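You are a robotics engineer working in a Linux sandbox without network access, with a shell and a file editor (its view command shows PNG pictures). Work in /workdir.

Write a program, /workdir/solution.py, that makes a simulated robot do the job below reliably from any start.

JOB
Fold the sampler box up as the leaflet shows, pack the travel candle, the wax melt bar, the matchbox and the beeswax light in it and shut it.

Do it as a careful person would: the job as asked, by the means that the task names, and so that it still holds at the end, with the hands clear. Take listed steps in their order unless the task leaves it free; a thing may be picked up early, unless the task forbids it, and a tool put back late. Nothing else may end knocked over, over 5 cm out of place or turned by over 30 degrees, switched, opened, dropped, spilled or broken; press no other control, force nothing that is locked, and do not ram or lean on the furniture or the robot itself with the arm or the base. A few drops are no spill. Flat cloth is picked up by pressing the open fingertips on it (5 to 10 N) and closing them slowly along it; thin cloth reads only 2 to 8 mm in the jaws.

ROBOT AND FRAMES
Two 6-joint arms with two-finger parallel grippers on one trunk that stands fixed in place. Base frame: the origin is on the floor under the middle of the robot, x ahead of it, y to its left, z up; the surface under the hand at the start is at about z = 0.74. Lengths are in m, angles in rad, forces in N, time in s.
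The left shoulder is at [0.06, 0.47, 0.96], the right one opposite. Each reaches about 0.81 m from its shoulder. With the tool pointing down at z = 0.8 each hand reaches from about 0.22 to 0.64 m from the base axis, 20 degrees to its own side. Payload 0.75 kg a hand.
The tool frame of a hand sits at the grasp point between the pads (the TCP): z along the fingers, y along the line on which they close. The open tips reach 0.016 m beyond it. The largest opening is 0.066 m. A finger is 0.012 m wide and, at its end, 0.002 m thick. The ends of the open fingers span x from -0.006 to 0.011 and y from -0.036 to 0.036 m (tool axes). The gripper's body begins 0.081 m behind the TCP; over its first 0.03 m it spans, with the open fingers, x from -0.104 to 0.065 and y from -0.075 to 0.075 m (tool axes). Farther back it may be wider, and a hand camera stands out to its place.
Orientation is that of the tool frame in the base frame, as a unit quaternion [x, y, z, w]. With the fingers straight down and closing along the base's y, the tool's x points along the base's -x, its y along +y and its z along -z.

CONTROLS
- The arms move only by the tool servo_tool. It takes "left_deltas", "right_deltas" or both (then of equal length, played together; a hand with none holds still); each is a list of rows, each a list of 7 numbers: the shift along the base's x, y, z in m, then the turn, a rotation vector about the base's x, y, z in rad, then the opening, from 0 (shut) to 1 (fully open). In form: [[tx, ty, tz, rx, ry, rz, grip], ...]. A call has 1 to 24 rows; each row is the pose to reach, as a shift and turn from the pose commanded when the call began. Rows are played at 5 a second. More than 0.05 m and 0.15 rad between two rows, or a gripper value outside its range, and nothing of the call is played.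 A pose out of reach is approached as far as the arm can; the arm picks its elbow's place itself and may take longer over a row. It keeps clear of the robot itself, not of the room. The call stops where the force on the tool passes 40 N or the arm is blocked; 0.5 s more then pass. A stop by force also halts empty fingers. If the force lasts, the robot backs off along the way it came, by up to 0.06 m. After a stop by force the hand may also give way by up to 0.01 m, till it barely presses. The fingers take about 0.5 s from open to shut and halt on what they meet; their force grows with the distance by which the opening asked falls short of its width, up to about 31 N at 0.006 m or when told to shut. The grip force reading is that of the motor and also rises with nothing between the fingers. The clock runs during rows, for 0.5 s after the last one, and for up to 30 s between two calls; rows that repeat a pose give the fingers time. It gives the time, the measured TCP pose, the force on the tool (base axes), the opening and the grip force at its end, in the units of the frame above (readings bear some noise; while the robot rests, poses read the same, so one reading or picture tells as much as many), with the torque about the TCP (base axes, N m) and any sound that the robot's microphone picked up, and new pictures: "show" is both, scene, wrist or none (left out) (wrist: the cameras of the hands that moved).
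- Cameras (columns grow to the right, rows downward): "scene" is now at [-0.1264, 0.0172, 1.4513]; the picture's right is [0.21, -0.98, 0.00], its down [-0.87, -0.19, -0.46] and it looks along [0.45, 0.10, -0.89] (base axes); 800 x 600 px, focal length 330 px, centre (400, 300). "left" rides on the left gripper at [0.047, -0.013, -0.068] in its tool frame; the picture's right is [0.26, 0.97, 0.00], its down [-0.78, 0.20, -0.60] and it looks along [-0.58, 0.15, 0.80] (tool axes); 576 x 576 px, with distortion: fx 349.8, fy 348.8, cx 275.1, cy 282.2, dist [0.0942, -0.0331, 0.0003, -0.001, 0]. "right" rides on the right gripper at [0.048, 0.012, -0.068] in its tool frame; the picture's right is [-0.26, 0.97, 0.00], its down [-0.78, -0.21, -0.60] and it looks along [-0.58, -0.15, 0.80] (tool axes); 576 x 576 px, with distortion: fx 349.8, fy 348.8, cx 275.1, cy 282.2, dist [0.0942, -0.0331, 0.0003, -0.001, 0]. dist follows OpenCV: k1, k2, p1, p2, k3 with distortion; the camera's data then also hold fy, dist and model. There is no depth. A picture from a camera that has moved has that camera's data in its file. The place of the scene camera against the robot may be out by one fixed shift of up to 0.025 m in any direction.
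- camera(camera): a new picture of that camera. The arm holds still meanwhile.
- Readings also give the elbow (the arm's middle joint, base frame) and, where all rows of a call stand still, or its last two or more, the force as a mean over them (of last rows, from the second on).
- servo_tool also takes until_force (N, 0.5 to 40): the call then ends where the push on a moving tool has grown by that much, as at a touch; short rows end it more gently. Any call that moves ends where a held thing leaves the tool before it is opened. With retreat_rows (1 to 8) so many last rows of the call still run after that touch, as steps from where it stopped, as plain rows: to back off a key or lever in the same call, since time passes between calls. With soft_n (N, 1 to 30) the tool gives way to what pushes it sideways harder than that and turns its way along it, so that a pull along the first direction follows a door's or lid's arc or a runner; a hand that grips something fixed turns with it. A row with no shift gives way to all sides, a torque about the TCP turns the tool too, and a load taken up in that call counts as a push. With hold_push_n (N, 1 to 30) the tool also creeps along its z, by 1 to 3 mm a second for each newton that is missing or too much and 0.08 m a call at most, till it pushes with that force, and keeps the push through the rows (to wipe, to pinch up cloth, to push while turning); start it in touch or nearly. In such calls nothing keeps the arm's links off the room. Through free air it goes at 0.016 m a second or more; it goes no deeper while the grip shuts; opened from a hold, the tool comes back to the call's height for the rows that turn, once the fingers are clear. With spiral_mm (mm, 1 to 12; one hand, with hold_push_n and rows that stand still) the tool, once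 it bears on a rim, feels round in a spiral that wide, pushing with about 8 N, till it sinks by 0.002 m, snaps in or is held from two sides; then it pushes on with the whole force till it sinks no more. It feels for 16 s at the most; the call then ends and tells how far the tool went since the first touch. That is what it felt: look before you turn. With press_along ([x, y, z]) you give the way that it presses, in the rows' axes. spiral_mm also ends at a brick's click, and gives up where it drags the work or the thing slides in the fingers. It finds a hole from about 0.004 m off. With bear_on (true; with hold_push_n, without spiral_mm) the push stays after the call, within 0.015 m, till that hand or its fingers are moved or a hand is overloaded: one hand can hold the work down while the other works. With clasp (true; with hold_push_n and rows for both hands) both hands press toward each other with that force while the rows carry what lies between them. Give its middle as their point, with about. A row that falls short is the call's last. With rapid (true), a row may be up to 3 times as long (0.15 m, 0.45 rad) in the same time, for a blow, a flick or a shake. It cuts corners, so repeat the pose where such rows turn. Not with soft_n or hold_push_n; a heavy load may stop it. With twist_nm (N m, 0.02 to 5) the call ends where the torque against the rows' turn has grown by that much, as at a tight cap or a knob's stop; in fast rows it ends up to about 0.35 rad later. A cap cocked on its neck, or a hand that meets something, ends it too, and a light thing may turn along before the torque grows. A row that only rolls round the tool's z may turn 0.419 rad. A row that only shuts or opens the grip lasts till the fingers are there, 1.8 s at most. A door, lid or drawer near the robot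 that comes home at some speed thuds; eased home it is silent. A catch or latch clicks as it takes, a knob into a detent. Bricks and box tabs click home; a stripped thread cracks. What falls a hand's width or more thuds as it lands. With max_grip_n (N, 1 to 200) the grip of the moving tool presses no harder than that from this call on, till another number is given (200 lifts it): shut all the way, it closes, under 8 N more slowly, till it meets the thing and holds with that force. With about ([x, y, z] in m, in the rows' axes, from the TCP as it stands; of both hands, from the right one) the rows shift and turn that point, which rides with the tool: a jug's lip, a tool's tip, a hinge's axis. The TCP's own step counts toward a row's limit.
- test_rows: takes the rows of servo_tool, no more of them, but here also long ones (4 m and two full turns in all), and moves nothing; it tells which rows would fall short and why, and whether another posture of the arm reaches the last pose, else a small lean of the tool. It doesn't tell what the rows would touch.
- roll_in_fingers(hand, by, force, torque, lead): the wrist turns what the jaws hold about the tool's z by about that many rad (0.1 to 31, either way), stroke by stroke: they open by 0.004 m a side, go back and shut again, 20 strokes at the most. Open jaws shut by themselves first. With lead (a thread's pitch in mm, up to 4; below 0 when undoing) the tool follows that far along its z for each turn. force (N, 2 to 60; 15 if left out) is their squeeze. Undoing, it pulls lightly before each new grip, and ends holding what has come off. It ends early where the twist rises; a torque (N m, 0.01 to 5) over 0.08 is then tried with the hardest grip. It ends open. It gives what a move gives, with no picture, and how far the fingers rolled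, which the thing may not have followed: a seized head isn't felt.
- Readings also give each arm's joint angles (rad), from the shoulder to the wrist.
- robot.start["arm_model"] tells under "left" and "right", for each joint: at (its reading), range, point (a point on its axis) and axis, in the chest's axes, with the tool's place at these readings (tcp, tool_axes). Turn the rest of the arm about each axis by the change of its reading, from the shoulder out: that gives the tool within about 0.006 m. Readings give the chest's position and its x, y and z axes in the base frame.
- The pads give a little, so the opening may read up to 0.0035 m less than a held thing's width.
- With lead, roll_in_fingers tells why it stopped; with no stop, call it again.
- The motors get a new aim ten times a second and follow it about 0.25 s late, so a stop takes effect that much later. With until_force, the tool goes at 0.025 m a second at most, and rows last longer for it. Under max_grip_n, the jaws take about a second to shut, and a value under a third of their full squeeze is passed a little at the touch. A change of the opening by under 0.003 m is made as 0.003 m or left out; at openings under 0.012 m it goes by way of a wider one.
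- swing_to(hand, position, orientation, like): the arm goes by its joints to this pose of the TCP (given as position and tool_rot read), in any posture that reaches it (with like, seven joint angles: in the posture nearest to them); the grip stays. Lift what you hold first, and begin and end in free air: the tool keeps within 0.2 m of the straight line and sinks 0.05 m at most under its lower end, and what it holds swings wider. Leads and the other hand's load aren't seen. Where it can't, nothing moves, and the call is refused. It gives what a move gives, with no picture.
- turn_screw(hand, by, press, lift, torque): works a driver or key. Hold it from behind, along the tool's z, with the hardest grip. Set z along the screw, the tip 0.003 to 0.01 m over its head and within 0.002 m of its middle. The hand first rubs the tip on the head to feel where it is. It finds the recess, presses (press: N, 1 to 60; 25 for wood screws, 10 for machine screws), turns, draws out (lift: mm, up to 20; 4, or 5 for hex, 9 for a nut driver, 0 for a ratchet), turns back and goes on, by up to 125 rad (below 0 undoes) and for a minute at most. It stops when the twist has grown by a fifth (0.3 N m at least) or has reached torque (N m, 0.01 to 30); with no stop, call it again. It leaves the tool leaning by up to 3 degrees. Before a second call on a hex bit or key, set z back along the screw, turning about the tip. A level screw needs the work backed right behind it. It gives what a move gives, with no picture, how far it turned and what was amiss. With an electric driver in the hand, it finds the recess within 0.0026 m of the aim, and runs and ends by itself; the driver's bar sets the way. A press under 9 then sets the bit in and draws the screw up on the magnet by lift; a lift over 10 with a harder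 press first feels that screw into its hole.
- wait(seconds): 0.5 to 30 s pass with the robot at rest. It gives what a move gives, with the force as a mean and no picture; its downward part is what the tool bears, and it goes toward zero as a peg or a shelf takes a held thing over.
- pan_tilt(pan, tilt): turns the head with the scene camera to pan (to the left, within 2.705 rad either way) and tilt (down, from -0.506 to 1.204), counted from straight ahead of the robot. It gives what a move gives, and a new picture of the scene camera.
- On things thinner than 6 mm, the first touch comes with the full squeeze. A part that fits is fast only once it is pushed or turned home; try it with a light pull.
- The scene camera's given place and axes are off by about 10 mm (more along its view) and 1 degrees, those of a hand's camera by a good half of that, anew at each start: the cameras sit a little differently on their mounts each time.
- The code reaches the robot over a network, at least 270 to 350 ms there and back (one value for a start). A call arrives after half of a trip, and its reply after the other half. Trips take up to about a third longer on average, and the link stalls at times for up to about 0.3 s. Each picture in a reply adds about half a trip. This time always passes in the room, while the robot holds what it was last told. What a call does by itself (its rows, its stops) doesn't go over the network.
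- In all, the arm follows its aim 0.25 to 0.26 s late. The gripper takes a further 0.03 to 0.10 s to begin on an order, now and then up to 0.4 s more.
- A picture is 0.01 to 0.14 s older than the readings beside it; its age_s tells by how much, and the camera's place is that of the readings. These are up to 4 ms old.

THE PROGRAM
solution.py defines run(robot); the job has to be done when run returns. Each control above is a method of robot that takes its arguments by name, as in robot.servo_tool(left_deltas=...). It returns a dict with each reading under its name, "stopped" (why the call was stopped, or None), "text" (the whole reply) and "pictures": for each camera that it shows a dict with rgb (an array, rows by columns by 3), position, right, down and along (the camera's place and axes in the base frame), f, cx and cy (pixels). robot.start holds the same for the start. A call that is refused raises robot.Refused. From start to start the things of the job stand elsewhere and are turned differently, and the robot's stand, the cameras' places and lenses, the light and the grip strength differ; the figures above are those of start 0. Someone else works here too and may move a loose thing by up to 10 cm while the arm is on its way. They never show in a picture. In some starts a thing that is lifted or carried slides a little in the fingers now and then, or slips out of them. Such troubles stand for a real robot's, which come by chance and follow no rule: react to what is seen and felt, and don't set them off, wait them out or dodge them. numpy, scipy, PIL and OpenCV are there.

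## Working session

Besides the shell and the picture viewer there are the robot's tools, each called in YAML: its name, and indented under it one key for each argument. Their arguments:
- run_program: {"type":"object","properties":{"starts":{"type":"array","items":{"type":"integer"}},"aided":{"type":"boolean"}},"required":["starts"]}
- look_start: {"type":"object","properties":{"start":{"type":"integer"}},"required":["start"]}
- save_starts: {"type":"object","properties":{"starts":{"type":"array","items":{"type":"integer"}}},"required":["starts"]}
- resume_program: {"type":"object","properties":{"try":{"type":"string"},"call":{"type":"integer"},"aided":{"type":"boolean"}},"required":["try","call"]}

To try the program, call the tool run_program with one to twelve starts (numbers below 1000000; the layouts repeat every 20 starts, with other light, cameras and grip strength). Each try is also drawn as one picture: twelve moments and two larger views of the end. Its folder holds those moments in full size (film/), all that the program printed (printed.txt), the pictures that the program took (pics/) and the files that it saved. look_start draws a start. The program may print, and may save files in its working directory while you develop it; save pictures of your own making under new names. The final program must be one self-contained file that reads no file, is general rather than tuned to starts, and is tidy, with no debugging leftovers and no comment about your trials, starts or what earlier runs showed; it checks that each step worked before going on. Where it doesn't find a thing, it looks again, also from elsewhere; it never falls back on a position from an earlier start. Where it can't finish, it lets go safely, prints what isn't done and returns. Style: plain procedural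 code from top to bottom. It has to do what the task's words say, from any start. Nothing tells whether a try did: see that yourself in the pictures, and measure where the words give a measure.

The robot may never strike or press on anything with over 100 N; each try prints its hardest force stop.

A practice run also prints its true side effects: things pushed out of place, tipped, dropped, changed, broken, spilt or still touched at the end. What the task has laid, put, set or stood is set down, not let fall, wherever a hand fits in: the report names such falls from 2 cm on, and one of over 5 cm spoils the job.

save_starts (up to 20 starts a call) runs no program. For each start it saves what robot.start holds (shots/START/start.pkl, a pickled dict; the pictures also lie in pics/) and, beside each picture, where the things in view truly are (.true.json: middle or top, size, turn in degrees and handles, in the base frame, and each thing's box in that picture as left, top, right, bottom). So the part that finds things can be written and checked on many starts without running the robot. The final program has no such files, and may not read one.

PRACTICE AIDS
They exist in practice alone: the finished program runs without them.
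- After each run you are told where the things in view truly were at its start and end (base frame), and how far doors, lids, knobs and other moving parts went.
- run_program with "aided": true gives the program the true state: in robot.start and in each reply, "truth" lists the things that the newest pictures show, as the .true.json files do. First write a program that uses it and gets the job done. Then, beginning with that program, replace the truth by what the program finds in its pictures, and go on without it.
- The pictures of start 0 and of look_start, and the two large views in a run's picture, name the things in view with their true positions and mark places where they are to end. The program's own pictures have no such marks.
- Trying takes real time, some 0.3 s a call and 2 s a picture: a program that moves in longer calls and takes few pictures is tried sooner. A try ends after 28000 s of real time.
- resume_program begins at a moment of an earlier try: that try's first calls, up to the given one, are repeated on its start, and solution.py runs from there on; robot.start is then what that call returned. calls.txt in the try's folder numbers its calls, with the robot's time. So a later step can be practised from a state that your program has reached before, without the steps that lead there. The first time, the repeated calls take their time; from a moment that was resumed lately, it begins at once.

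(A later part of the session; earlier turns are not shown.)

```bash
cd /workdir; cat dev/find.py; cat dev/act.py
```

```text
from vis import *

# ---------------------------------------------------------------- finding things

def ring(corners, radius):
    angles = 2 * np.pi * (np.arange(corners) + 0.5) / corners
    return radius * np.c_[np.cos(angles), np.sin(angles)]


# Shape is the part that shows the colour; grips are the ways to close the fingers, as turn from its x axis and width.
ITEMS = {
    "wax melt bar": dict(shape=prism(ring(4, 2 ** 0.5) * [0.0375, 0.021], 0, 0.019), radius=0.043, period=180, grips=[(90, 0.042)]),
    "matchbox": dict(shape=prism(ring(4, 2 ** 0.5) * [0.0265, 0.018], 0, 0.017), radius=0.032, period=180, grips=[(90, 0.036), (0, 0.053)]),
    "travel candle": dict(shape=prism(ring(16, 0.0235), 0.021, 0.021), radius=0.027, period=1, grips=[(a, 0.054) for a in range(0, 180, 15)]),
    "beeswax light": dict(shape=prism(ring(6, 0.023), 0, 0.018), radius=0.023, period=60, grips=[(a, 0.040) for a in (0, 60, 120)]),
}


def shadow(view, parts, place):
    """Where convex parts, standing at a place (x, y, turn), hide the table's plane from a camera."""
    outlines = []
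    for part in parts:
        points = part @ rot(place[2] * UP).T + [*place[:2], TABLE] - view["p"]
        outlines.append((view["p"] + points * ((TABLE - view["p"][2]) / np.minimum(points[:, 2:], -0.02)))[:, :2])
    return outlines


def paint(outlines, centre, half, step):
    image = np.zeros((2 * half + 1,) * 2, np.uint8)
    for outline in outlines:
        corners = np.round(16 * ((outline - centre[:2]) / step + half)).astype(np.int32)[:, ::-1]
        cv2.fillConvexPoly(image, cv2.convexHull(np.ascontiguousarray(corners)), 1, shift=4)
    return image


def locate(view, name, parts, guess, reach, turns, step):
    """The place near a guess at which a shape matches a colour best, and how well (1 at most)."""
    size = int(max(np.abs(outline - guess[:2]).max() for a in turns for outline in shadow(view, parts, guess + a * UP)) / step) + 7
    margin = int(reach / step)
    flat, best = flatten(view, likeness(view, name), guess, size + margin, step), (-1.0, guess)
    for angle in turns:
        inside = paint(shadow(view, parts, guess + angle * UP), guess, size, step)
        border = cv2.dilate(inside, np.ones((3, 3)), iterations=5) - inside
        votes = cv2.matchTemplate(flat, (0.6 * inside / inside.sum() - 0.4 * border / border.sum()).astype(np.float32), cv2.TM_CCORR)
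        at = np.unravel_index(votes.argmax(), votes.shape)
        best = max(best, (votes[at], guess + np.r_[(np.array(at) - margin) * step, angle]), key=lambda entry: entry[0])
    return best[1], best[0]


def find_item(view, name, guess, reach):
    """An item's place and turn in a picture, or None."""
    item = ITEMS[name]
    place = locate(view, name, [item["shape"]], guess, reach, np.radians(np.arange(0, item["period"], 30)), 0.003)[0]
    for turns in (np.arange(0, item["period"], 12), np.arange(-9, 10, 3) if item["period"] > 1 else [0]):
        place, score = locate(view, name, [item["shape"]], place, 0.012, np.radians(turns), 0.0012)
    S["score"] = score
    return place if score > 0.5 else None


def box_parts():
    """The panels as they are folded, in the box frame."""
    origin, axes = box_frame()
    return [(corners - origin) @ axes for corners in panel_corners(S["angles"])]


def find_box(view, guess, reach, turn_by):
    """The box's place and turn in a picture, and how well it matches."""
    parts = box_parts()
    place = locate(view, "box", parts, guess, reach, np.radians(np.arange(-turn_by, turn_by + 1, 4)), 0.006)[0]
    return locate(view, "box", parts, place, 0.02, np.radians(np.arange(-3, 3.1, 1)), 0.0025)


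def table_map(view):
    """Where the table is bare, as a map with 4 mm cells about a point ahead of the robot."""
    bare = (flatten(view, likeness(view, "table"), MAP_CENTRE, MAP_HALF, MAP_STEP) > 0).astype(np.uint8)
    bare = cv2.morphologyEx(cv2.morphologyEx(bare, cv2.MORPH_CLOSE, np.ones((2, 2))), cv2.MORPH_OPEN, np.ones((5, 5)))
    return bare


MAP_CENTRE, MAP_HALF, MAP_STEP = np.array([0.5, 0.0]), 170, 0.004
from find import *

# ---------------------------------------------------------------- moves in the box frame

X, Y = np.array([1.0, 0.0, 0.0]), np.array([0.0, 1.0, 0.0])


def slant(toward_x, toward_y, camera_side):
    """Tool orientation with the fingers pointing down, leaning by so many degrees toward x and y."""
    return tool([np.tan(np.radians(toward_x)), np.tan(np.radians(toward_y)), -1], camera_side)


def lean(heading, degrees):
    """Tool orientation with both fingertips level, leaning toward a heading (degrees from x) and the camera on the other side."""
    way = np.array([np.cos(np.radians(heading)), np.sin(np.radians(heading)), 0])
    return tool(polar(way, degrees - 90), -way)


def tip_corners(opening):
    half = opening * OPENING / 2
    return np.array([(x, s * y, 0.016) for x in (-0.002, 0.0079) for y in (half, half + 0.0021) for s in (1, -1)])


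def at(point, R, opening=0.0, lead=None):
    """Tool pose with the fingertips over a point of the box frame and their lowest corner at its height.

    With lead, the low corner that lies farthest that way takes the place of the tips' middle."""
    corners = tip_corners(opening) @ R.T
    offset = corners.mean(0) if lead is None else corners[(corners @ (lead - UP)).argmax()].copy()
    offset[2] = corners[:, 2].min()
    origin, axes = box_frame()
    return origin + axes @ (point - offset), axes @ R


def spot(name, point, angles):
    """Where a point of the flat blank lies in the box frame once the hinges are turned."""
    origin, axes = box_frame()
    R, t = fold({**S["angles"], **angles})
    return (R[NAMES.index(name)] @ point + t[NAMES.index(name)] - origin) @ axes


def outward(name):
    """The way from a panel's hinge to its free edge in the flat blank."""
    return np.cross(UP, PANELS[name]["axis"])


def polar(out, degrees):
    a = np.radians(degrees)
    return out * np.cos(a) + UP * np.sin(a)


def swing(hand, a, b):
    """Poses on the straight way from a to b, with the wrist rolling the way that its range allows."""
    def upright(z):
        return rot(np.cross(-UP, z) / np.sinc(np.arccos(min(1.0, -z[2])) / np.pi))

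    def heading(p, R):
        inward, x = shoulder(hand) - p, upright(R[:, 2]).T @ R[:, 0]
        bearing = np.arctan2(-inward[1], -inward[0]) + np.pi
        return bearing + wrap(np.arctan2(x[1], x[0]) - bearing)

    first, last, path = heading(*a), heading(*b), []
    n = 1 + int(max(np.linalg.norm(b[0] - a[0]) / 0.03, np.hypot(last - first, np.linalg.norm(b[1][:, 2] - a[1][:, 2])) / 0.12))
    for k in np.arange(1, n + 1) / n:
        R = upright(unit(a[1][:, 2] + k * (b[1][:, 2] - a[1][:, 2]))) @ rot((first + k * (last - first) - np.pi) * UP) @ DOWN
        path.append((a[0] + k * (b[0] - a[0]), R))
    return path


def travel(hand, where, opening=None, height=0.11):
    """Go to a pose by way of a height that clears the card."""
    start = goal(hand)
    over_start, over_end = [(np.r_[p[:2], max(p[2], TABLE + height)], R) for p, R in (start, where[:2])]
    rise = between(start, over_start) if over_start[0][2] - start[0][2] > 1e-3 else []
    rest = swing(hand, over_start, over_end) + (between(over_end, where) if over_end[0][2] - where[0][2] > 1e-3 else [])
    return drive({hand: rise + [point + (S["grip"][hand] if opening is None else opening,) for point in rest]})


def push(hand, stroke, tag="", **options):
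    """Play poses, each with the force (box frame) that the hand is to exert there; a holding hand pushes back."""
    axes = box_frame()[1]
    paths = {hand: [pushing(hand, where, axes @ force) for where, force in stroke]}
    for other, (held, down) in S["holding"].items():
        paths[other] = []
        for where, force in stroke:
            back = -0.65 * axes @ (force * [1, 1, 0])
            paths[other].append(pushing(other, held, back - down * UP, np.cross(where[0] - held[0], back) * UP))
    done = drive(paths, touch=True, show=S.get("show") if tag else None, **options)
    if tag:
        for hand in paths: S["rep"](hand, tag)
    return done


def hold(hand, point, R, force=14.0, opening=1.0):
    """Press a flat panel on the table with the fingertips."""
    travel(hand, at(point + 0.06 * UP, R, opening), opening)
    look(hand)
    place(hand, at(point + 0.004 * UP, R, opening))
    push(hand, [(at(point, R, opening), 0 * UP), (at(point, R, opening), -force * UP)])
    S["holding"] = {hand: (at(point, R, opening), force)}


def let_go():
    holding, S["holding"] = S["holding"], {}
    for hand in holding:
        drive({hand: [pose(hand), (pose(hand)[0] + 0.03 * UP, pose(hand)[1])]})


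def withdraw(hand, way):
    """Take the push off a hand and draw it away (box frame)."""
    p, R = pose(hand)
    push(hand, [((p + box_frame()[1] @ way * share, R), 0 * UP) for share in (0, 0.4, 1)])
    anchor(hand, S["side"][hand])


def press_on(hand, where, force, rounds=2, tag=""):
    """Send the tool beyond a pose by what it fell short of it."""
    axes = box_frame()[1]
    for _ in range(rounds):
        short = (where[0] - pose(hand)[0]) @ axes
        if np.linalg.norm(short) < 0.002:
            break
        force = force + np.clip(250 * short, -2, 2)
        push(hand, [(where, force)], tag)


def pad(point, R, opening, out):
    """Tool pose with the low corner of the outer finger's pad at a point of the box frame."""
    way = np.sign(R[:, 1] @ out) * R[:, 1]
    corner = R @ [0.0079 if R[2, 0] < 0 else -0.002, 0, 0.016] + way * opening * OPENING / 2
    origin, axes = box_frame()
    return origin + axes @ (point - corner), axes @ R, opening


def pry(hand, name, edge, R, end, over=20.0, narrow=0.5, squeeze=6.5):
    """Crease flat card: press a fingertip against a panel's cut edge and carry the edge up briskly by friction.

    End gives the angles that the hinges are to reach."""
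    out, start = outward(name), {hinge: S["angles"].get(hinge, 0.0) for hinge in end}
    height = spot(name, edge, {})[2]

    def tip(share, gap=0.0, above=0.0):
        angles = {hinge: start[hinge] + share * (end[hinge] - start[hinge]) for hinge in end}
        slope = sum(angles.values())
        turned = np.interp(slope, (12, 50), (0, over))
        bite = np.interp(slope, (55, 90), (np.clip(height, 0, 0.008), 0.016))
        point = spot(name, edge, angles) - bite * polar(out, 82 + turned) + gap * out + above * UP
        where = pad(point, turn(PANELS[name]["axis"], turned) @ R, np.interp(slope, (40, 70), (1, narrow)), out)
        return where, -np.interp(slope, (32, 70), (squeeze, 2)) * out

    down = 6 * UP * (height < 0.008)
    travel(hand, tip(0, 0.007, 0.02)[0][:2], 1, 0.11)
    place(hand, tip(0, 0.007, 0.004)[0][:2])
    stroke = [(tip(0, 0.007)[0], 0 * UP)]
    stroke += [(tip(0, gap)[0], -share * squeeze * out - down) for gap, share in ((0.007, 0), (0.004, 0.2), (0, 0.6), (0, 1))]
    push(hand, stroke, "in")
    if down.any():
        p, R1 = pose(hand)
        error = (p + tip_corners(1) @ R1.T)[:, 2].min() - TABLE
        print("   z error %.1f" % (error * 1000))
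        S["shift"][hand] = S["shift"][hand] - np.clip(error, -0.004, 0.004) * UP
    rows = 2 + int(np.linalg.norm(spot(name, edge, end) - spot(name, edge, {})) / 0.012)
    stroke = [(tip(0)[0], -squeeze * out - 0.4 * down)] + [tip(share) for share in np.linspace(0, 1, rows + 1)[1:] ** 1.4]
    push(hand, stroke, "pried")
    withdraw(hand, 0.05 * UP + 0.015 * out)


def sweep(hand, name, edge, R, end, press=2.0, dwell=6.0):
    """Push a lifted panel over with the shut fingers and keep it there till the crease has set."""
    out, start = outward(name), S["angles"][name]
    face = 111.5 - np.degrees(np.arctan2(-R[:, 2] @ out, -R[2, 2]))

    def tip(angle, gap=0.0):
        point = spot(name, edge, {name: angle}) - np.interp(angle, (60, 100), (0.016, 0.01)) * polar(out, max(angle, face)) + gap * out
        return at(np.r_[point[:2], max(point[2], 0.002)], R, 0, -out)

    travel(hand, tip(start, 0.012), 0, 0.08)
    place(hand, tip(start, 0.005), 0.002)
    stroke = [(tip(angle), 1.5 * k * polar(out, angle + 90)) for k, angle in zip(np.linspace(0, 1, 12), np.linspace(start, end, 12))]
    push(hand, stroke + [(tip(end), stroke[-1][1] - k * press * UP) for k in (0.3, 0.6, 1)], "swept")
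    call("wait", seconds=dwell)
    S["note"]("dwelt")
    push(hand, [(tip(end), 0 * UP), (tip(end - 15), 0 * UP)])
    withdraw(hand, 0.06 * polar(out, 55))


def swing_ear(hand, name, end, flip=1, side=89.0, gap=0.0, dwell=3.0):
    """Take an ear of a raised side loosely between the fingers and turn it inward about its hinge."""
    s, start = name[1], S["angles"].get(name, 0.0)
    along = -1 if name[0] == "front ear" else 1

    def fork(angle, wall, height=0.0):
        R, t = [part[NAMES.index(name)] for part in fold({**S["angles"], name: angle, ("side", s): wall})]
        return R @ [s * (0.126 + height), along * (EAR_Y + 0.04), CARD / 2] + t, tool(-s * R[:, 0], flip * along * R[:, 1])

    rest, narrow = S["angles"]["side", s], gap / OPENING
    travel(hand, fork(start, rest, 0.035), 0.4, 0.085)
    place(hand, fork(start, rest, 0.03), 0.0015)
    drive({hand: [fork(start, rest, 0.015), fork(start, rest), fork(start, rest) + (narrow,), fork(start, side), fork(start, side)]}, touch=True, max_grip_n=10)
    for part in np.array_split(np.linspace(start, end, 21), 3):
        push(hand, [(fork(angle, side), 0 * UP) for angle in part], "ear")
    call("wait", seconds=dwell)
    back = 0.6 * end - 2
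    push(hand, [(fork(angle, side), 0 * UP) for angle in np.linspace(end, back, 6)])
    drive({hand: [fork(back, side) + (0.3,)] * 3 + [fork(back, side, 0.025), fork(back, side, 0.05)]}, max_grip_n=200)


def drag(hand, point, R, target, force=6.0):
    """Slide the blank under the open fingertips to a place on the table."""
    travel(hand, at(point + 0.05 * UP, R, 1), 1)
    place(hand, at(point + 0.004 * UP, R, 1))
    push(hand, [(at(point, R, 1), 0 * UP), (at(point, R, 1), -force * UP), (at(point, R, 1), -force * UP)])
    (p0, R0), start = pose(hand), S["box"].copy()
    lever = p0[:2] - start[:2]
    change = np.r_[target[:2] - start[:2], (target[2] - start[2] + np.pi) % (2 * np.pi) - np.pi]
    sent = np.zeros(3)
    for _ in range(4):
        path = []
        for k in np.linspace(0, 1, 3 + int(np.abs(change * [1, 1, 0.2]).max() / 0.012))[1:]:
            S["box"] = start + sent + k * change
            path.append(pushing(hand, at(point, R, 1), -force * UP))
        sent = sent + change
        drive({hand: path}, touch=True)
        p1, R1 = pose(hand)
        yaw = rotvec(R1 @ R0.T)[2]
        S["box"] = np.r_[p1[:2] - rot([0, 0, yaw])[:2, :2] @ lever, start[2] + yaw]
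        change = np.r_[target[:2] - S["box"][:2], (target[2] - S["box"][2] + np.pi) % (2 * np.pi) - np.pi]
        if np.abs(change * [1, 1, 0.2]).max() < 0.005:
            break
    drive({hand: [pose(hand), (pose(hand)[0] + 0.03 * UP, pose(hand)[1])]})


def raise_front(hand):
    """Push the lifted strip upright with the shut fingers and fold its end over the ears."""
    front, top = S["angles"]["front"], S["angles"].get("top", 0.0) + S["angles"].get("inner", 0.0)

    def behind(reach, front, top, inner=0.0, gap=0.002):
        point = spot("inner", np.array([0, -0.1376 - reach, -gap]), {"front": front, "top": top, "inner": inner})
        return pad(point, slant(0, np.interp(front + top, (90, 170), (50, 15)), S["near"] * X), 0, -Y)

    travel(hand, behind(0.055, front, top, gap=0.025)[:2], 0)
    place(hand, behind(0.04, front, top, gap=0.018)[:2], 0.002)
    stroke = [(behind(0.028, front, top, gap=0.012), 0 * UP)]
    for share in np.linspace(0, 1, 8):
        angles = front + share * (90 - front), top + min(8, 40 * share)
        stroke.append((behind(0.026 - 0.01 * share, *angles), 2.5 * polar(-Y, sum(angles) + 90)))
    push(hand, stroke, "stood")
    push(hand, [(behind(np.interp(angle, (30, 90), (0.016, 0.022)), 90, angle), 2 * Y + 3 * polar(Y, -angle)) for angle in np.linspace(top + 8, 90, 6)], "top")
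    push(hand, [(behind(0.024 + 0.00025 * inner, 90, 97, inner), 2.5 * Y - 5 * UP) for inner in (5, 15, 25, 35, 45)], "inner")
    call("wait", seconds=3)
    withdraw(hand, 0.06 * UP)


def roll(hand):
    """Hold the front wall up with one finger and bring the inner wall down against the ears with the other."""
    start = S["angles"]["front"]

    def behind(front, gap=0.0):
        return pad(spot("front", np.array([0, 0.015 - WALL_TOP, -gap]), {"front": front}), slant(0, 50, S["near"] * X), 1, -Y)

    def astride(lean_by, y, z):
        angle = np.radians(lean_by)
        width = (y + 0.083) / np.cos(angle) if lean_by >= 0 else (y + 0.083) * np.cos(angle) + (z - 0.051) * np.sin(angle)
        return pad(np.array([0, y, z]), slant(0, lean_by, S["near"] * X), max(0, width / OPENING), Y)

    def go(keys, force, **options):
        push(hand, [(astride(lean_by, y / 1000, z / 1000), force) for lean_by, y, z in keys], "roll", **options)

    travel(hand, behind(start, 0.015)[:2], 1)
    place(hand, behind(start, 0.008)[:2], 0.002)
    push(hand, [(behind(front), 4 * k * Y) for k, front in zip(np.linspace(0, 1, 7), np.linspace(start, 90, 7))], "raised")
    go([(42, -40, 66), (33, -37, 54), (24, -36, 43)], 3 * Y - UP)
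    go([(14, -39, 32), (6, -42, 21)], 2 * Y - 2 * UP)
    go([(6, -42, 21)], -2 * UP)
    for other in list(S["holding"]):
        let_go()
        shift(other, box_frame()[1] @ [0, 0.06, 0.06])
    go([(-2, -45, 12), (-6, -48, 6)], -3 * UP)
    go([(-6, -48, 6)] * 2, 0 * UP)
    go([(-6, -56, 7), (-6, -64, 8)], 0 * UP)
    go([(-6, -72, 8), (-5, -80, 8), (-5, -83, 8), (-5, -83, 8)], 0 * UP)
    go([(-2, -83, 7), (2, -83, 6), (2, -83, 6)], -6 * UP)
    go([(2, -83, 6)] * 5, -8 * UP, max_grip_n=5)
    p, R = pose(hand)
    push(hand, [((p, R, opening), 0 * UP) for opening in (0.2, 0.25, 0.3, 0.3)], "released", max_grip_n=200)
    withdraw(hand, 0.07 * UP)


def fork(name, point, angles, camera_side, back=0.0):
    """Tool pose with a point of a panel between the pads and the fingers pointing at its hinge."""
    R, t = [part[NAMES.index(name)] for part in fold({**S["angles"], **angles})]
    out = outward(name)
    return R @ (point + back * out + CARD / 2 * UP) + t, tool(-R @ out, box_frame()[1] @ camera_side)


def clamp(hand, name, point, camera_side, tilt=0.0, force=0.0):
    """Grip a standing wall from above, leaning along it, and bear down on it."""
    p, R = fork(name, point, {}, camera_side)
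    R = turn(R[:, 1], tilt) @ R
    travel(hand, (p + 0.045 * UP, R), 0.5)
    place(hand, (p + 0.036 * UP, R), 0.0015)
    drive({hand: [(p + z * UP, R) for z in (0.02, 0.01, 0)]})
    set_grip(hand, 0, 5, max_grip_n=22)
    if force:
        push(hand, [((p, R), -share * force * UP) for share in (0, 0.5, 1)])
        S["holding"] = {hand: ((p, R), force)}


def unclamp(hand):
    S["holding"] = {}
    p, R = pose(hand)
    drive({hand: [(p, R)] + [(p, R, 0.45)] * 3 + [(p + z * UP, R) for z in (0.02, 0.045)]}, max_grip_n=200)


def carry(hand, name, point, camera_side, target):
    """Grip a standing wall from above and slide the box to a place on the table."""
    clamp(hand, name, point, camera_side)
    start, path = S["box"].copy(), []
    change = np.r_[target[:2] - start[:2], wrap(target[2] - start[2])]
    for k in np.linspace(0, 1, 3 + int(np.abs(change * [1, 1, 0.2]).max() / 0.012))[1:]:
        S["box"] = start + k * change
        path.append(fork(name, point, {}, camera_side))
    drive({hand: path})
    unclamp(hand)


def lift_lid(hand, end=50.0):
    """Take the lid by its flap and bend the back wall up, pulling so that the lid stays straight."""
    start, flap = S["angles"].get("back", 0.0), S["angles"]["flap"]

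    def grip(angle, back=0.0):
        angles = {"back": angle, "flap": flap}
        p, R = fork("flap", np.array([0, 0.308, 0]), angles, S["near"] * X, back)
        return p, turn(R[:, 1], -20) @ R

    travel(hand, grip(start, 0.04), 0.5)
    place(hand, grip(start, 0.034), 0.0015)
    drive({hand: [grip(start, 0.02), grip(start, 0.01), grip(start)]})
    set_grip(hand, 0, 5, max_grip_n=15)
    push(hand, [(grip(angle), min(2.5, angle / 2) * polar(Y, angle)) for angle in np.linspace(start, end, 14)], "lifted")
    call("wait", seconds=3)
    rest = 0.5 * end
    push(hand, [(grip(angle), 0 * UP) for angle in np.linspace(end, rest, 6)], "eased")
    drive({hand: [grip(rest) + (0.5,)] * 3 + [grip(rest, 0.025), grip(rest, 0.05)]}, max_grip_n=200)


def lid_tip(angle, gap=0.0):
    """Pose of the shut fingers behind the lid's end, for the sum of the back wall's and the lid's angles."""
    angles = {"back": min(angle, 89.0), "lid": max(angle - 89.0, 0.0)}
    R = slant(0, np.interp(angle, (70, 160), (-55, -38)), Y)
    face = 110.0 - np.degrees(np.arctan2(-R[1, 2], -R[2, 2]))
    point = spot("lid", np.array([0, FLAP_Y, 0]), angles) - np.interp(angle, (120, 170), (0.035, 0.045)) * polar(Y, max(angle, face)) + gap * Y
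    return at(point, R, 0, -Y)
```

```bash
cd /workdir; cat dev/items.py; cat dev/ex.py; cat dev/dbg.py; cat dev/clear.py
```

```text
from act import *

# ---------------------------------------------------------------- the things to pack

# Where each thing goes: how far from the box's middle away from the robot and to its left.
SLOTS = {"wax melt bar": (0.031, -0.031), "matchbox": (-0.042, 0.033), "travel candle": (-0.042, -0.024), "beeswax light": (0.040, 0.029)}
GRASP_Z, CARRY_Z = 0.021, 0.081


def side_of(hand):
    return 1 if hand == "left" else -1


def own(hand):
    """Which way along the box's y a hand comes from."""
    return 1 if hand == S["back"] else -1


def park(*hands, height=0.146):
    for hand in hands:
        k = side_of(hand)
        travel(hand, (np.array([0.41, 0.27 * k, TABLE + height]), slant(0, -10 * k, Y * k)), 1)


def step_aside():
    """Raise both hands out of the scene camera's way."""
    paths = {}
    for hand in HANDS:
        p, R = goal(hand)
        above = (np.r_[p[:2], max(p[2], TABLE + 0.15)], R)
        paths[hand] = between((p, R), above) + swing(hand, above, (np.array([0.33, 0.44 * side_of(hand), TABLE + 0.27]), DOWN))
    drive(paths)


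def survey():
    """Look over the table with the scene camera and note where the things lie."""
    step_aside()
    view = scene_view()
    for name in ITEMS:
        place = find_item(view, name, np.r_[MAP_CENTRE, 0], 0.62)
        if place is not None:
            S["items"][name] = place
    return view


def on_map(layer, points):
    cells = np.clip(np.round((np.asarray(points)[..., :2] - MAP_CENTRE) / MAP_STEP).astype(int) + MAP_HALF, 0, 2 * MAP_HALF)
    return layer[cells[..., 0], cells[..., 1]]


def grasps(hand, name, place, upright=False):
    """Ways to take a thing, the handiest first: tool orientation, width, and the turns that it is off by."""
    centre, options = np.r_[place[:2], TABLE + GRASP_Z], []
    others = [(S["items"][other][:2], ITEMS[other]["radius"]) for other in S["items"] if other != name]
    inward = unit(np.r_[shoulder(hand)[:2] - place[:2], 0])
    for angle, width in ITEMS[name]["grips"]:
        for skew in (0, 12, -12, 24, -24) if width < 0.045 else (0,):
            for flip in (0, 180):
                level = turn(UP, np.degrees(place[2]) + angle + skew + flip - 90) @ DOWN
                tips = [centre[:2] + s * (width / 2 + 0.012) * level[:2, 1] for s in (1, -1)]
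                cost = abs(skew) / 6 + 0.4 * (1 - level[:, 0] @ inward) + 3 * (width > ITEMS[name]["grips"][0][1])
                cost += 6 * sum(np.linalg.norm(tip - other) < radius + 0.006 for tip in tips for other, radius in others)
                for tilt, sideways in [(0, 0)] if upright else [(t, s) for t in (0, 12, -12, 24, -24, 35, -35) for s in (0, 10, -10)]:
                    R = level @ turn(Y, tilt) @ turn(X, sideways)
                    if np.linalg.norm(centre - 0.2 * R[:, 2] - forward(hand, S["goal"][hand])[2][1]) < 0.59:
                        body = centre + np.array([[-0.14, 0, -0.12], [0, 0.09, -0.09], [0, -0.09, -0.09], [0.075, 0, -0.09]]) @ R.T
                        crowded = ((body[:, 0] > 0.58) & (on_map(S["room"], body) < 0.01)).sum()
                        options.append((cost + abs(tilt) / 8 + abs(sideways) / 2 + 5 * crowded, R, width, skew, sideways))
    return [option[1:] for option in sorted(options, key=lambda option: option[0])]


def choose_grasp(hand, name, place):
    """The handiest grasp that the arm reaches without straightening its wrist."""
    start, centre = goal(hand), np.r_[place[:2], TABLE + GRASP_Z]
    for grasp in grasps(hand, name, place)[:25]:
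        above = (centre + 0.1 * UP, grasp[0])
        try:
            steps = plan(hand, swing(hand, start, above) + between(above, (centre, grasp[0])))
        except Failed:
            continue
        if min(abs(step[1][4]) for step in steps) > 0.2:
            return grasp
    raise Failed(f"the {name} is out of reach")


def spy(hand, name, reach):
    """Look for a thing near where it was with a hand's camera; tells how far off it is, or None."""
    last = S["items"][name]
    place = find_item(hand_view(hand), name, last, reach)
    S["spied"](hand, name, place)
    if place is None:
        return None
    place[2] = last[2] + wrap(place[2] - last[2], np.radians(ITEMS[name]["period"])) * (ITEMS[name]["period"] > 1)
    S["items"][name] = place
    return np.linalg.norm((place - last) * [1, 1, 0.03])


def holds(hand, width):
    return abs(S["reply"][hand + "_width"] + 0.0015 - width) < 0.006


def pick(hand, name):
    """Close in on a thing by sight and grip it; returns the grasp, or None where it is not there or not held."""
    height = 0.1
    for _ in range(5):
        grasp = R, width, _, _ = choose_grasp(hand, name, S["items"][name])
        centre = np.r_[S["items"][name][:2], TABLE + GRASP_Z]
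        if height > 0.05:
            travel(hand, (centre - height * R[:, 2], R), 1)
        else:
            drive({hand: swing(hand, goal(hand), (centre - height * R[:, 2], R))})
        off = spy(hand, name, 0.14 if height > 0.05 else 0.03)
        if off is None and height > 0.05:
            return None
        if off is not None and height < 0.05 and off < 0.012:
            break
        height = 0.1 if off is None or off > 0.04 else 0.04
    else:
        return None
    centre = np.r_[S["items"][name][:2], TABLE + GRASP_Z + 0.012 * abs(R[2, 1])]
    place(hand, (centre - 0.036 * R[:, 2], R), 0.002)
    opening = min(1.0, (width + (0.012 if grasp[3] else 0.022)) / OPENING)
    drive({hand: [(centre - back * R[:, 2], R, opening) for back in (0.036, 0.024, 0.012, 0, 0)]})
    set_grip(hand, 0, 5, max_grip_n=14)
    S["rep"](hand, "gripped")
    if holds(hand, width):
        return grasp
    release(hand, 1)
    return None


def release(hand, opening):
    """Open the fingers where they are and lift them clear."""
    anchor(hand, S["side"][hand])
    p, R = goal(hand)
    drive({hand: [(p, R, opening)] * 3 + [(p + z * UP, R) for z in (0.015, 0.035, 0.06)]}, max_grip_n=200)


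def set_down(hand, p, R, width):
    """Lower a held thing till it stands, and let go of it."""
    drive({hand: between(goal(hand), (p + 0.012 * UP, R), 0.02)})
    drive({hand: [(p + z * UP, R) for z in (0.012, 0.006, 0.001, -0.002, -0.002)]}, touch=True)
    S["rep"](hand, "set")
    held = holds(hand, width)
    release(hand, min(1.0, (width + 0.009) / OPENING))
    return held


def slot(name):
    """Where the tool's point is when a thing stands in its place in the box."""
    origin, axes = box_frame()
    return origin + axes @ [-S["near"] * SLOTS[name][0], -S["near"] * SLOTS[name][1], CARD + GRASP_Z]


def is_packed(name):
    origin, axes = box_frame()
    return np.all(np.abs((S["items"][name][:2] - origin[:2]) @ axes[:2, :2]) < (0.073, 0.063))


def pack(name):
    hand = "left" if S["items"][name][1] > S["box"][1] else "right"
    grasp = pick(hand, name)
    if grasp is None:
        return False
    R = box_frame()[1] @ slant(0, 0, S["near"] * X)
    if not travel(hand, (np.r_[slot(name)[:2], TABLE + CARRY_Z], R), None, CARRY_Z) or not holds(hand, grasp[1]):
        return False
    look(hand)
    R = box_frame()[1] @ slant(0, 0, S["near"] * X)
    place(hand, (np.r_[slot(name)[:2], TABLE + CARRY_Z], R), 0.002)
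    set_down(hand, slot(name), R, grasp[1])
    S["items"][name] = np.r_[slot(name)[:2], 0]
    return spy(hand, name, 0.04) is not None and is_packed(name)
from dbg import *
from items import *
def W(p): o,B=box_frame(); return o+B@np.asarray(p,float)
def V(*a): return np.array(a,float)/1000
def note(tag,*a):
    if tag=='dwelt' and tag not in S.get('quiet',()): call('camera',camera='scene')
    if tag not in S.get('quiet',()): print(f"#{S['calls']} {tag}",*a,tstr() if tag not in('down','squeezed') else '')
def dev(): S.update(debug=debug,rep=rep,note=note,show='wrist')
def setup(robot):
    begin(robot); dev(); S['angles']={}; S['box']=true_box(); S['miss']={}
    yaw=S['box'][2]
    S['front']='left' if np.cos(yaw)<0 else 'right'; S['back']='right' if S['front']=='left' else 'left'; S['near']=1 if np.cos(yaw)<0 else -1
    f,b=S['front'],S['back']
    drive({f:[p+(1,) for p in between(goal(f),at(V(0,-190,145),slant(0,0,-Y)))],b:[p+(1,) for p in between(goal(b),at(V(0,200,145),slant(0,0,Y)))]})
    call('pan_tilt',pan=0.0,tilt=1.0)
    look(f,first=True); look(b,first=True)
    return f,b,S['near']
def resume(robot,run,tag):
    restore(robot,run,tag); dev(); return S['front'],S['back'],S['near']
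def peek(tag=''):
    call('camera',camera='scene'); print('  ',tag,tstr())
def sync():
    call('camera',camera='scene'); S['angles'].update({**S.get('shown',{}),**true_angles()})
def guarded(fn):
    import traceback
    def run(robot):
        try: fn(robot)
        except Exception as e: print('ERR',repr(e),[f'{t.name}:{t.lineno}' for t in traceback.extract_tb(e.__traceback__)][1:6])
        save('z')
    return run
def cheat_move(h,name,to):
    call('camera',camera='scene'); t=truth()[name]; c=np.array(t['centre']); R=slant(0,0,[-1,0,0]) if 0 else box_frame()[1]@slant(0,-10*own(h),Y*own(h))
    travel(h,(c+[0,0,0.05],R),1); place(h,(np.r_[c[:2],TABLE+0.021],R),0.002); set_grip(h,0,5); anchor(h,S['side'][h])
    travel(h,(np.r_[to,TABLE+0.022],R),None,0.06); set_grip(h,1,4); shift(h,[0,0,0.06])
def tlook(h,**k):
    call('camera',camera='scene'); A=true_angles(); call('camera',camera=h); A.update(true_angles()); S['angles'].update(A)
    return look(h,fresh=False,**k)
def spied(hand,name,p):
    t=truth().get(name); e='?'
    if t and p is not None: e=fm((p[:2]-t['centre'][:2])*1000)+f" {np.degrees(wrap(p[2]-np.radians(t['yaw']),np.radians(ITEMS[name]['period']))):.0f}"
    print(f"#{S['calls']} spy {hand[0]} {name} {S['score']:.2f}",p is not None and fm(p[:2]*1000,0),'err',e)
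def dev(): S.update(debug=debug,rep=rep,note=note,show=None,spied=spied)
import pickle, os, glob, copy
from vis import *
def short(n): return n if isinstance(n,str) else n[0].replace('front ','f').replace('back ','b')+('+' if n[1]>0 else '-')
TRUE={'front':'front wall','top':'wall top','inner':'inner wall','back':'back wall','lid':'lid','flap':'lid flap'}
for s,w in ((1,'right'),(-1,'left')):
    TRUE.update({('side',s):w+' side',('front ear',s):w+' front ear',('back ear',s):w+' back ear',('wing',s):w+' lid wing'})
def fm(v,n=1): return '('+' '.join(f'{a:.{n}f}' for a in v)+')'
def truth():
    return {x['name'].replace('sampler box ',''):x for x in S['reply'].get('truth',[])}
def true_angles():
    t=truth(); A={k:t[v]['now'] for k,v in TRUE.items() if v in t}
    if 'top' not in A and 'inner' in A and 'front' in A and 'sampler box' in t:
        keep=S['box']; S['box']=true_box(); c=np.array(t['inner wall']['centre']); ts=np.arange(-5,160,1.0); k=NAMES.index('inner')
        e=[np.linalg.norm((lambda R,T:R[k]@[0,-0.1617,CARD/2]+T[k])(*fold({**A,'top':a}))-c) for a in ts]; S['box']=keep; A['top']=ts[np.argmin(e)]
    return A
def true_box():
    t=truth().get('sampler box')
    return t and np.r_[t['centre'][:2],np.radians(t['yaw'])]
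def tstr():
    t=truth()
    if not t: return ''
    b=t.get('sampler box',dict(centre=[0,0,0.741],yaw=0,tilt=0))
    return 'TRUE '+' '.join(f'{short(k)}={v:.0f}' for k,v in true_angles().items() if abs(v)>1.5 and (k not in S.get('shown',{}) or abs(S['shown'][k]-v)>1.5))+(S.setdefault('shown',{}).update(true_angles()) or '')+f" box={fm(np.array(b['centre'])*1000-[0,0,741],0)} {b['yaw']:.0f}"+(f" tilt={b['tilt']}" if b['tilt'] else '')
def debug(hand,view,x,angles,share,seen,free):
    print(f"#{S['calls']} look {hand[0]} {share:.2f} rot={fm(np.degrees(x[:3]))} d={fm(x[3:6]*1000)}",
          ' '.join(f'{short(k)}={angles[k]:.0f}{seen[family([k])].sum(0).astype(int).tolist()}' for k in free),tstr())
    im=(255*(view['rgb'][:,:,::-1]/255.)**0.8).astype(np.uint8).copy()
    cv2.drawContours(im,cv2.findContours(view['arm'].astype(np.uint8),cv2.RETR_LIST,cv2.CHAIN_APPROX_NONE)[0],-1,(255,0,255),1)
    if 'fit' in view:
        for u,h,c in zip(*view['fit']): cv2.circle(im,tuple(u.round().astype(int)),1,(0,200,0) if h else (0,0,255) if c else (255,128,0),-1)
    cv2.imwrite(f"fit{S['calls']:03d}{hand[0]}.jpg",im)
    keep={k:v for k,v in view.items() if k in('rgb','p','R','focal','centre','dist','tcp')}; keep['arm']=view['arm'].astype(np.uint8); keep['table']=S['table'].get(hand)
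    os.makedirs('views',exist_ok=True)
    pickle.dump((keep,dict(S['angles']),S['box'].copy(),free,true_angles(),true_box()),open(f"views/{S['calls']:03d}{hand[0]}.pkl",'wb'))
def inbox(p):
    o,B=box_frame(); return fm((p-o)@B*1000)
def rep(h,tag=''):
    if tag in S.get("quiet",()) or (h in S['holding'] and not S.get('loud')): return
    r=S['reply']; p,R=pose(h); g=goal(h)
    tip=p+R@S.get('off',{}).get(h,[0.003,0,0.016])
    print(f"#{S['calls']} {tag} {h[0]} tip={inbox(tip)} miss={fm(S['miss'].get(h,np.zeros(3))@box_frame()[1]*1000)} F={fm(np.array(r[h+'_contact_force'])@box_frame()[1],0)} w={r[h+'_width']*1000:.1f}",
          [l for l in r['text'].split('\n') if not l.startswith(('left_','right_','chest','head','time')) and 'joints allow' not in l and not l.startswith('stop')] or '', tstr() if h not in S['holding'] and S.get('show') else '')
def save(tag):
    pickle.dump({k:v for k,v in S.items() if k not in('robot','reply','debug','rep','note','spied')},open(f"state_{tag}.pkl",'wb'))
    print(f"== saved {tag} at call {S['calls']} t={S['reply']['time']}")
def restore(robot,run,tag):
    S.update(pickle.load(open(glob.glob(f'/workdir/runs/{run}*')[0]+f'/state_{tag}.pkl','rb')))
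    S.update(robot=robot,reply=robot.start,debug=debug); S.setdefault('holding',{})
"""dev only: clearances and dry runs"""
from act import *
import core,vis,act,pickle
from scipy.spatial import cKDTree
def _hull(A,B,n=14):
    A,B=np.array(A,float),np.array(B,float); out=[]
    for k in np.linspace(0,1,n):
        Q=A+(B-A)*k
        for a,b in zip(Q,np.roll(Q,-1,0)): out+=list(np.linspace(a,b,max(2,int(np.linalg.norm(b-a)/6)+1)))
    return np.array(out)
def _box(x0,x1,y0,y1,z0,z1):
    g=[np.linspace(a,b,int(abs(b-a)/7)+2) for a,b in((x0,x1),(y0,y1),(z0,z1))]
    P=np.stack(np.meshgrid(*g,indexing='ij'),-1); m=np.ones(P.shape[:3],bool); m[1:-1,1:-1,1:-1]=False; return P[m]
_rect=lambda x0,x1,y0,y1,z:[(x0,y0,z),(x1,y0,z),(x1,y1,z),(x0,y1,z)]
FINGER=np.vstack([_hull(_rect(-2,7.9,0,2.1,16),_rect(-29,28,4,24,-56),19),_hull(_rect(-29,28,4,24,-56),_rect(-22,22,3,23,-81),5)])
BODY={'rail':_box(-26,26,-76,76,-108,-81),'plate':_box(-44,-26,-30,30,-110,-92),'motor':_box(-48,14,-20,20,-146,-108),
 'cam':np.vstack([_box(40,65,-24,24,-102,-76),_box(26,45,-18,18,-100,-90)]),
 'd405':np.vstack([_hull([(-72,-22,-122),(-72,22,-122),(-88,22,-148),(-88,-22,-148)],[(-112,-22,-100),(-112,22,-100),(-130,22,-128),(-130,-22,-128)],8),_box(-75,-48,-20,20,-146,-122)]),
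 'wrist':_box(-28,28,-28,28,-200,-146)}
def cloud(hand,q,grip):
    p,R=true_pose(hand,q); pts=forward(hand,q)[2]; w=grip*OPENING*500
    parts={'finger':np.vstack([(FINGER+[0,w,0])*[1,s,1] for s in(1,-1)]),**BODY}
    out={k:p+v/1000@R.T for k,v in parts.items()}
    a=unit(pts[2]-pts[4]); u=unit(np.cross(a,UP)); v=np.cross(a,u)
    out['forearm']=np.array([pts[4]+a*t+0.033*(u*np.cos(k)+v*np.sin(k)) for t in np.arange(0,0.2,0.015) for k in np.arange(0,6.28,0.5)])
    return out
def panel_dist(P,angles):
    R,t=fold(angles); best=(9,None)
    for i,n in enumerate(NAMES):
        L=(P-t[i])@R[i]; o=cv2.convexHull(PANELS[n]['outline'].astype(np.float32))[:,0]; sd=unit(np.roll(o,-1,0)-o)
        d=-(sd[:,0]*(L[:,1:2]-o[:,1])-sd[:,1]*(L[:,:1]-o[:,0])).min(1); z=np.abs(L[:,2]-CARD/2)-CARD/2
        dist=np.where((d>0)|(z>0),np.hypot(np.maximum(d,0),np.maximum(z,0)),np.maximum(d,z)).min()
        if dist<best[0]: best=(dist,n)
    return best
def clearance(qs,grips,angles):
    C={h:cloud(h,qs[h],grips[h]) for h in HANDS}; out={}
    lab={h:np.array([k for k,v in C[h].items() for _ in v]) for h in HANDS}; A,B=[np.vstack(list(C[h].values())) for h in HANDS]
    d,i=cKDTree(B).query(A,distance_upper_bound=0.06); k=d.argmin()
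    out['hands']=(min(d[k],0.06),f"{lab['left'][k]}/{lab['right'][min(i[k],len(B)-1)]}")
    for h in HANDS:
        body=np.vstack([v for k,v in C[h].items() if k!='finger']); l=lab[h][len(C[h]['finger']):]; k=body[:,2].argmin()
        out['table '+h[0]]=(body[k,2]-TABLE,l[k]); low=body[body[:,2]<TABLE+0.26]
        if len(low): out['card '+h[0]]=panel_dist(low[::2],angles)
    return out
class Rb: pass
LOG=[]
def dry(start=2,box=(0.36,0.04,180),check=True):
    r=Rb(); r.start=pickle.load(open(f'/workdir/shots/{start}/start.pkl','rb')); begin(r)
    S.update(angles={},box=np.r_[box[:2],np.radians(box[2])],rep=lambda *a:None,note=lambda *a:None,miss={},check=check); LOG.clear()
    n=1 if np.cos(S['box'][2])<0 else -1
    S.update(near=n,front=HANDS[n<0],back=HANDS[n>0])
    return S['front'],S['back'],n
def fake_drive(paths,touch=False,show=None,**o):
    rows=schedule(paths)
    for k,row in enumerate(rows):
        for h,st in row.items():
            S['command'][h],S['goal'][h],S['side'][h],S['grip'][h]=st
            q=S['goal'][h]; pts=forward(h,q)[2]; p,R=forward(h,q)[:2]
            LOG.append({'pitch '+h[0]:(abs(q[4]),''),'reach '+h[0]:(0.608-np.linalg.norm(pts[4]-pts[1]),''),'railx '+h[0]:(min((p+R@[0,y,-0.095])[0] for y in(-0.076,0.076)),'')})
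        if S['check'] and (k%2==0 or k==len(rows)-1): LOG.append(clearance(S['goal'],S['grip'],S['angles']))
    return True
def patch():
    for m in (core,vis,act):
        m.drive=fake_drive; m.joints=lambda h:S['goal'][h] if h in S['goal'] else np.array(S['reply'][h+'_joint angles'])[JOINTS]; m.look=lambda *a,**k:{}; m.pose=goal
def summary(tag=''):
    worst={}
    for e in LOG:
        for k,v in e.items():
            if k not in worst or v[0]<worst[k][0]: worst[k]=v
    LOG.clear(); lim={'railx':0.21,'hands':0.03,'table':0.035,'card ':0.02,'pitch':0.45,'reach':0.03}
    print(tag,'|',' '.join(f"{k}={v[0]*(57.3 if k[0]=='p' else 1000):.0f}{'('+str(v[1])+')' if v[1] else ''}" for k,v in sorted(worst.items()) if v[0]<lim[k[:5]]))
def V(*a): return np.array(a,float)/1000
def home(f,b):
    c=S['check']; S['check']=False
    fake_drive({f:between(goal(f),at(V(0,-190,145),slant(0,0,-Y))),b:between(goal(b),at(V(0,200,145),slant(0,0,Y)))}); LOG.clear(); S['check']=c
def record(hand,fn):
    """Joint states that a function takes a hand through."""
    out=[]; old=act.drive
    def d(paths,**o):
        for row in schedule(paths):
            for h,st in row.items():
                S['command'][h],S['goal'][h],S['side'][h],S['grip'][h]=st
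                if h==hand: out.append((st[1],st[3]))
        return True
    for m in (core,vis,act): m.drive=d
    try: fn()
    finally:
        for m in (core,vis,act): m.drive=old
    return out
def margins(hand,states):
    r=min(0.608-np.linalg.norm(forward(hand,q)[2][4]-forward(hand,q)[2][1]) for q,g in states)
    low=[cloud(hand,q,g) for q,g in states[::2]]
    return f"reach={r*1000:.0f} pitch={min(abs(q[4]) for q,g in states)*57.3:.0f} railx={min(c['rail'][:,0].min() for c in low)*1000:.0f} wristx={min(forward(hand,q)[2][4][0] for q,g in states)*1000:.0f} table={min(np.vstack([v for k,v in c.items() if k!='finger'])[:,2].min() for c in low)*1000-740:.0f}"
def tree_of(hand,states): return cKDTree(np.vstack([np.vstack(list(cloud(hand,q,g).values()))[::2] for q,g in states[::2]+states[-1:]]))
def best_holder(hand,tree,xs,ys,heads,tilts,angles_list=(),top=3,cost=lambda *a:0,opening=1,z=2.8):
    out=[]; q0=S['goal'][hand]
    for x in xs:
        for y in ys:
            for hd in heads:
                for t in tilts:
                    where=at(V(x,y,z),lean(hd,t),opening); q=q0
                    for pt in between(true_pose(hand,q0),where,0.2)[2::3]+[where]: q,short=solve(hand,q,*pt)
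                    if short>0.001: continue
                    pts=forward(hand,q)[2]; reach=0.608-np.linalg.norm(pts[4]-pts[1])
                    if reach<0.018 or abs(q[4])<0.3: continue
                    P=np.vstack(list(cloud(hand,q,opening).values()))[::2]; d=min(0.04,tree.query(P,distance_upper_bound=0.04)[0].min())
                    out.append([d*1000-cost(x,y,hd,t),d*1000,reach*1000,abs(q[4])*57.3,x,y,hd,t,P])
    out.sort(key=lambda r:-r[0]); k=0
    for r in out[:40]:
        P=r[-1]; P=P[P[:,2]>TABLE+0.012]; c=min([panel_dist(P,a)[0] for a in angles_list]+[0.04])
        if c<0.006: continue
        print('    holder',r[4:8],f'clear={r[1]:.0f} reach={r[2]:.0f} pitch={r[3]:.0f} card={c*1000:.0f}'); k+=1
        if k==top: break
def own(h): return 1 if h==S['back'] else -1
def park(*hands,z=130):
    for h in hands:
        k=1 if h=='left' else -1; act.travel(h,(np.array([0.41,0.27*k,TABLE+z/1000+0.016]),slant(0,-10*k,Y*k)),1)
def T(tag,fn):
    keep={k:dict(S[k]) for k in('goal','command','side','grip')}
    try: fn(); summary(tag)
    except Failed as e: print(tag,e); LOG.clear(); S.update(keep)
```

```bash
cd /workdir; ls runs | tr '\n' ' '; ls runs/080*; cat solution.py; ls dev/old; cat dev/t20.py dev/t24.py dev/t25.py dev/t29.py
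```

```text
002_start0 003_start2 004_start12 004_start2 005_start2 006_start2 007_start2 008_start2 009_start2 010_start2 011_start2 012_start2 013_start2 014_start0 015_start0 016_start2 017_start2 018_start2 019_start2 020_start2 021_start2 022_start2 023_start2 024_start2 025_start2 026_start2 027_start2 028_start2 029_start2 030_start2 031_start2 032_start2 033_start2 034_start2 035_start2 036_start2 037_start2 038_start2 039_start2 040_start2 041_start2 042_start2 043_start2 044_start2 045_start2 046_start2 047_start2 048_start2 049_start2 050_start2 051_start2 052_start2 053_start2 054_start2 055_start2 056_start2 057_start2 058_start2 059_start2 060_start2 061_start2 062_start2 063_start2 064_start2 065_start2 066_start2 067_start2 068_start2 069_start2 070_start2 071_start2 072_start2 073_start2 074_start2 075_start2 076_start2 077_start2 078_start2 079_start2 080_start2 calls.txt
film
film.png
pics
printed.txt
solution.py
state_z.pkl
import sys; sys.path.insert(0,'/workdir/dev')
from ex import *
def ang(tag):
    call('camera',camera='scene'); t=truth(); print(tag,{k:t[k]['now'] for k in('back wall','lid','lid flap','right lid wing','left lid wing') if k in t},re.findall('heard.*',S['heard'])[-2:]); S['heard']=''
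@guarded
def run(robot):
    f,b,n=resume(robot,'079','z'); S['quiet']=('down','dwelt','in'); sync(); S['heard']=''
    R=slant(0,-15,Y)
    for y,force,dwell in ((-62,6,0.5),(-62,14,5),(-62,10,30),(-62,10,120)):
        travel(b,at(V(0,y+12,105),R,0.5),0.5,0.13)
        push(b,[(at(V(0,y+k*12,53+k*42),R,0.5),0*UP) for k in np.linspace(1,0,7)]+[(at(V(0,y,53),R,0.5),-k*force*UP) for k in (0.3,0.6,1,1)],'press')
        while dwell>0: call('wait',seconds=min(30,dwell)); dwell-=30
        ang('pressed')
        push(b,[(at(V(0,y+k*6,53+k*50),R,0.5),0*UP) for k in np.linspace(0,1,16)]); ang('released'); call('wait',seconds=20); ang('later')
act.py
core.py
find.py
items.py
vis.py
import sys,json; sys.path.insert(0,'/workdir/dev')
import clear; from clear import *
clear.patch(); from act import *; import act
act.call=lambda *a,**k:None
for start,m in ((2,1),(1,-1)):
 for yy,tilt in ((30,30),):
  f,b,n=dry(start,(0.385,0,180 if m>0 else 0)); home(f,b); park(f,b); LOG.clear()
  S['angles']={('side',n):90,('side',-n):90,**{(e+' ear',s):85 for e in('front','back') for s in(1,-1)},'front':90,'top':90,'inner':90,'flap':99,('wing',1):90,('wing',-1):90}
  T(f'clamp {yy} {tilt}',lambda:clamp(f,('side',n),V(128*n,yy,0),Y,tilt,10)); print((goal(f)[1][:,2]@box_frame()[1]).round(2))
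  T('lift',lambda:lift_lid(b)); S['angles']['back']=18
 T('un',lambda:(unclamp(f),park(b,z=200)))
 T('hold',lambda:hold(f,V(0,-79,52),lean(90,42),6,0.5))
 T('trav',lambda:travel(b,lid_tip(18,0.03),0,0.17))
 for a in (18,40,60,90,100,110,120,135,150,160,170,180):
    S['angles'].update(back=min(a,89),lid=max(a-89,0)); T(f'a{a}',lambda:act.drive({b:between(goal(b),lid_tip(a))[-1:]}))
import sys; sys.path.insert(0,'dev')
from find import *
import json,pickle,time
class Rb: pass
ims=[]
for i in range(20):
    r=Rb(); r.start=pickle.load(open(f'shots/{i}/start.pkl','rb')); begin(r); S.update(table={},angles={},box=np.array([0.43,0.0,0.0]))
    t={}
    for cam in ('scene','left','right'): t.update({x['name']:x for x in json.load(open(f'shots/{i}/pics/000_{cam}.true.json'))['things']})
    T=lambda n:np.r_[t[n]['centre'][:2],np.radians(t[n]['yaw'])]
    v=make_view(r.start['pictures']['scene']); v['camera']='scene'; mark_arms(v); t0=time.time()
    b,sc=find_box(v,S['box'],0.3,180); e=b-T('sampler box')
    s=f"{i:2d} box {sc:.2f} {e[0]*1000:3.0f} {e[1]*1000:3.0f} {np.degrees(wrap(e[2])):4.1f}"
    S['box']=T('sampler box'); x=fit_box(v,{},(),np.r_[0,0,0,-e[:2],0],(0.015,0.02),(6,4,3,2,2)); v=corrected(v,x[0]); s+=f" fit {x[2]:.2f} |"
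    for nm in ITEMS:
        p=find_item(v,nm,np.array([0.5,0,0]),0.62); s+=f" {S['score']:.2f}"
        if p is not None and nm in t: e=p-T(nm); s+=f" {e[0]*1000:3.0f} {e[1]*1000:3.0f} {np.degrees(wrap(e[2],np.radians(ITEMS[nm]['period']))):3.0f}"
        s+=' |'
    m=table_map(v); a=flatten(v,v['rgb'],MAP_CENTRE,MAP_HALF,MAP_STEP)[...,::-1]*1.3; a[...,1]+=50*m
    for x in (0.25,0.3,0.6,0.7): a[int((x-0.5)/0.004)+170,::4]=(255,255,0)
    for y in (-0.5,-0.39,0,0.39,0.5): a[::4,int(y/0.004)+170]=(255,255,0)
    ims.append(np.clip(a[90:250][::-1,::-1],0,255).astype(np.uint8))
    print(s,round(time.time()-t0,1))
cv2.imwrite('pics/m.png',np.vstack([np.hstack(ims[r:r+4]) for r in range(0,20,4)]))
#['left']['range']).round(0))
import sys; sys.path.insert(0,'dev')
from find import *
import json,pickle,time
class Rb: pass
rows=[]
for i in (0,4,5,6,7,12,16,1,3,10):
    r=Rb(); r.start=pickle.load(open(f'shots/{i}/start.pkl','rb')); begin(r); S.update(table={},angles={},box=np.array([0.43,0.0,0.0]))
    v=make_view(r.start['pictures']['scene']); v['camera']='scene'; mark_arms(v)
    a=flatten(v,v['rgb']*(1-0.5*v['arm'][...,None]),(0.5,0),200,0.003)[100:300][::-1,::-1]
    L=np.dstack([flatten(v,likeness(v,n),(0.5,0),200,0.003)[100:300][::-1,::-1] for n in ('beeswax light','travel candle','table')])
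    rows.append(np.hstack([a[...,::-1]*1.3,(L[...,::-1]+1)*127]))
cv2.imwrite('pics/m.png',np.hstack([np.vstack(rows[:5]),np.vstack(rows[5:])]))
import sys; sys.path.insert(0,'dev')
from t28 import *
ims=[]
for f in sys.argv[1:]:
    v,A,box,free,TA,TB=load(glob.glob(f'runs/{f[:3]}*/views/{f[4:]}.pkl')[0]); A={**A,**TA}; S['box']=box; print({short(k):round(a) for k,a in A.items()},[short(k) for k in TA])
    x,_,c=fit_box(v,A,(),np.zeros(6),(0.004,0.01),(24,16,10,6,4,3,2),[0,1,2,3,4,5,6,7,11]); e=visible_edges(corrected(v,x),A)
    im=cv2.resize((255*(v['rgb'][:,:,::-1]/255.)**0.7).astype(np.uint8),None,fx=2,fy=2,interpolation=cv2.INTER_CUBIC)
    for u,l in zip(e['pixel'],e['line']): cv2.circle(im,tuple((2*u+0.5).round().astype(int)),1,(0,0,255) if l else (0,255,0),-1)
    c=project(v,panel_corners(A)[NAMES.index(('front ear',1))].mean(0)); cx,cy=np.clip(2*c,[330,250],[820,900]).astype(int); ims.append(im[cy-250:cy+250,cx-330:cx+330])
cv2.imwrite('pics/m.png',np.hstack(ims))
```

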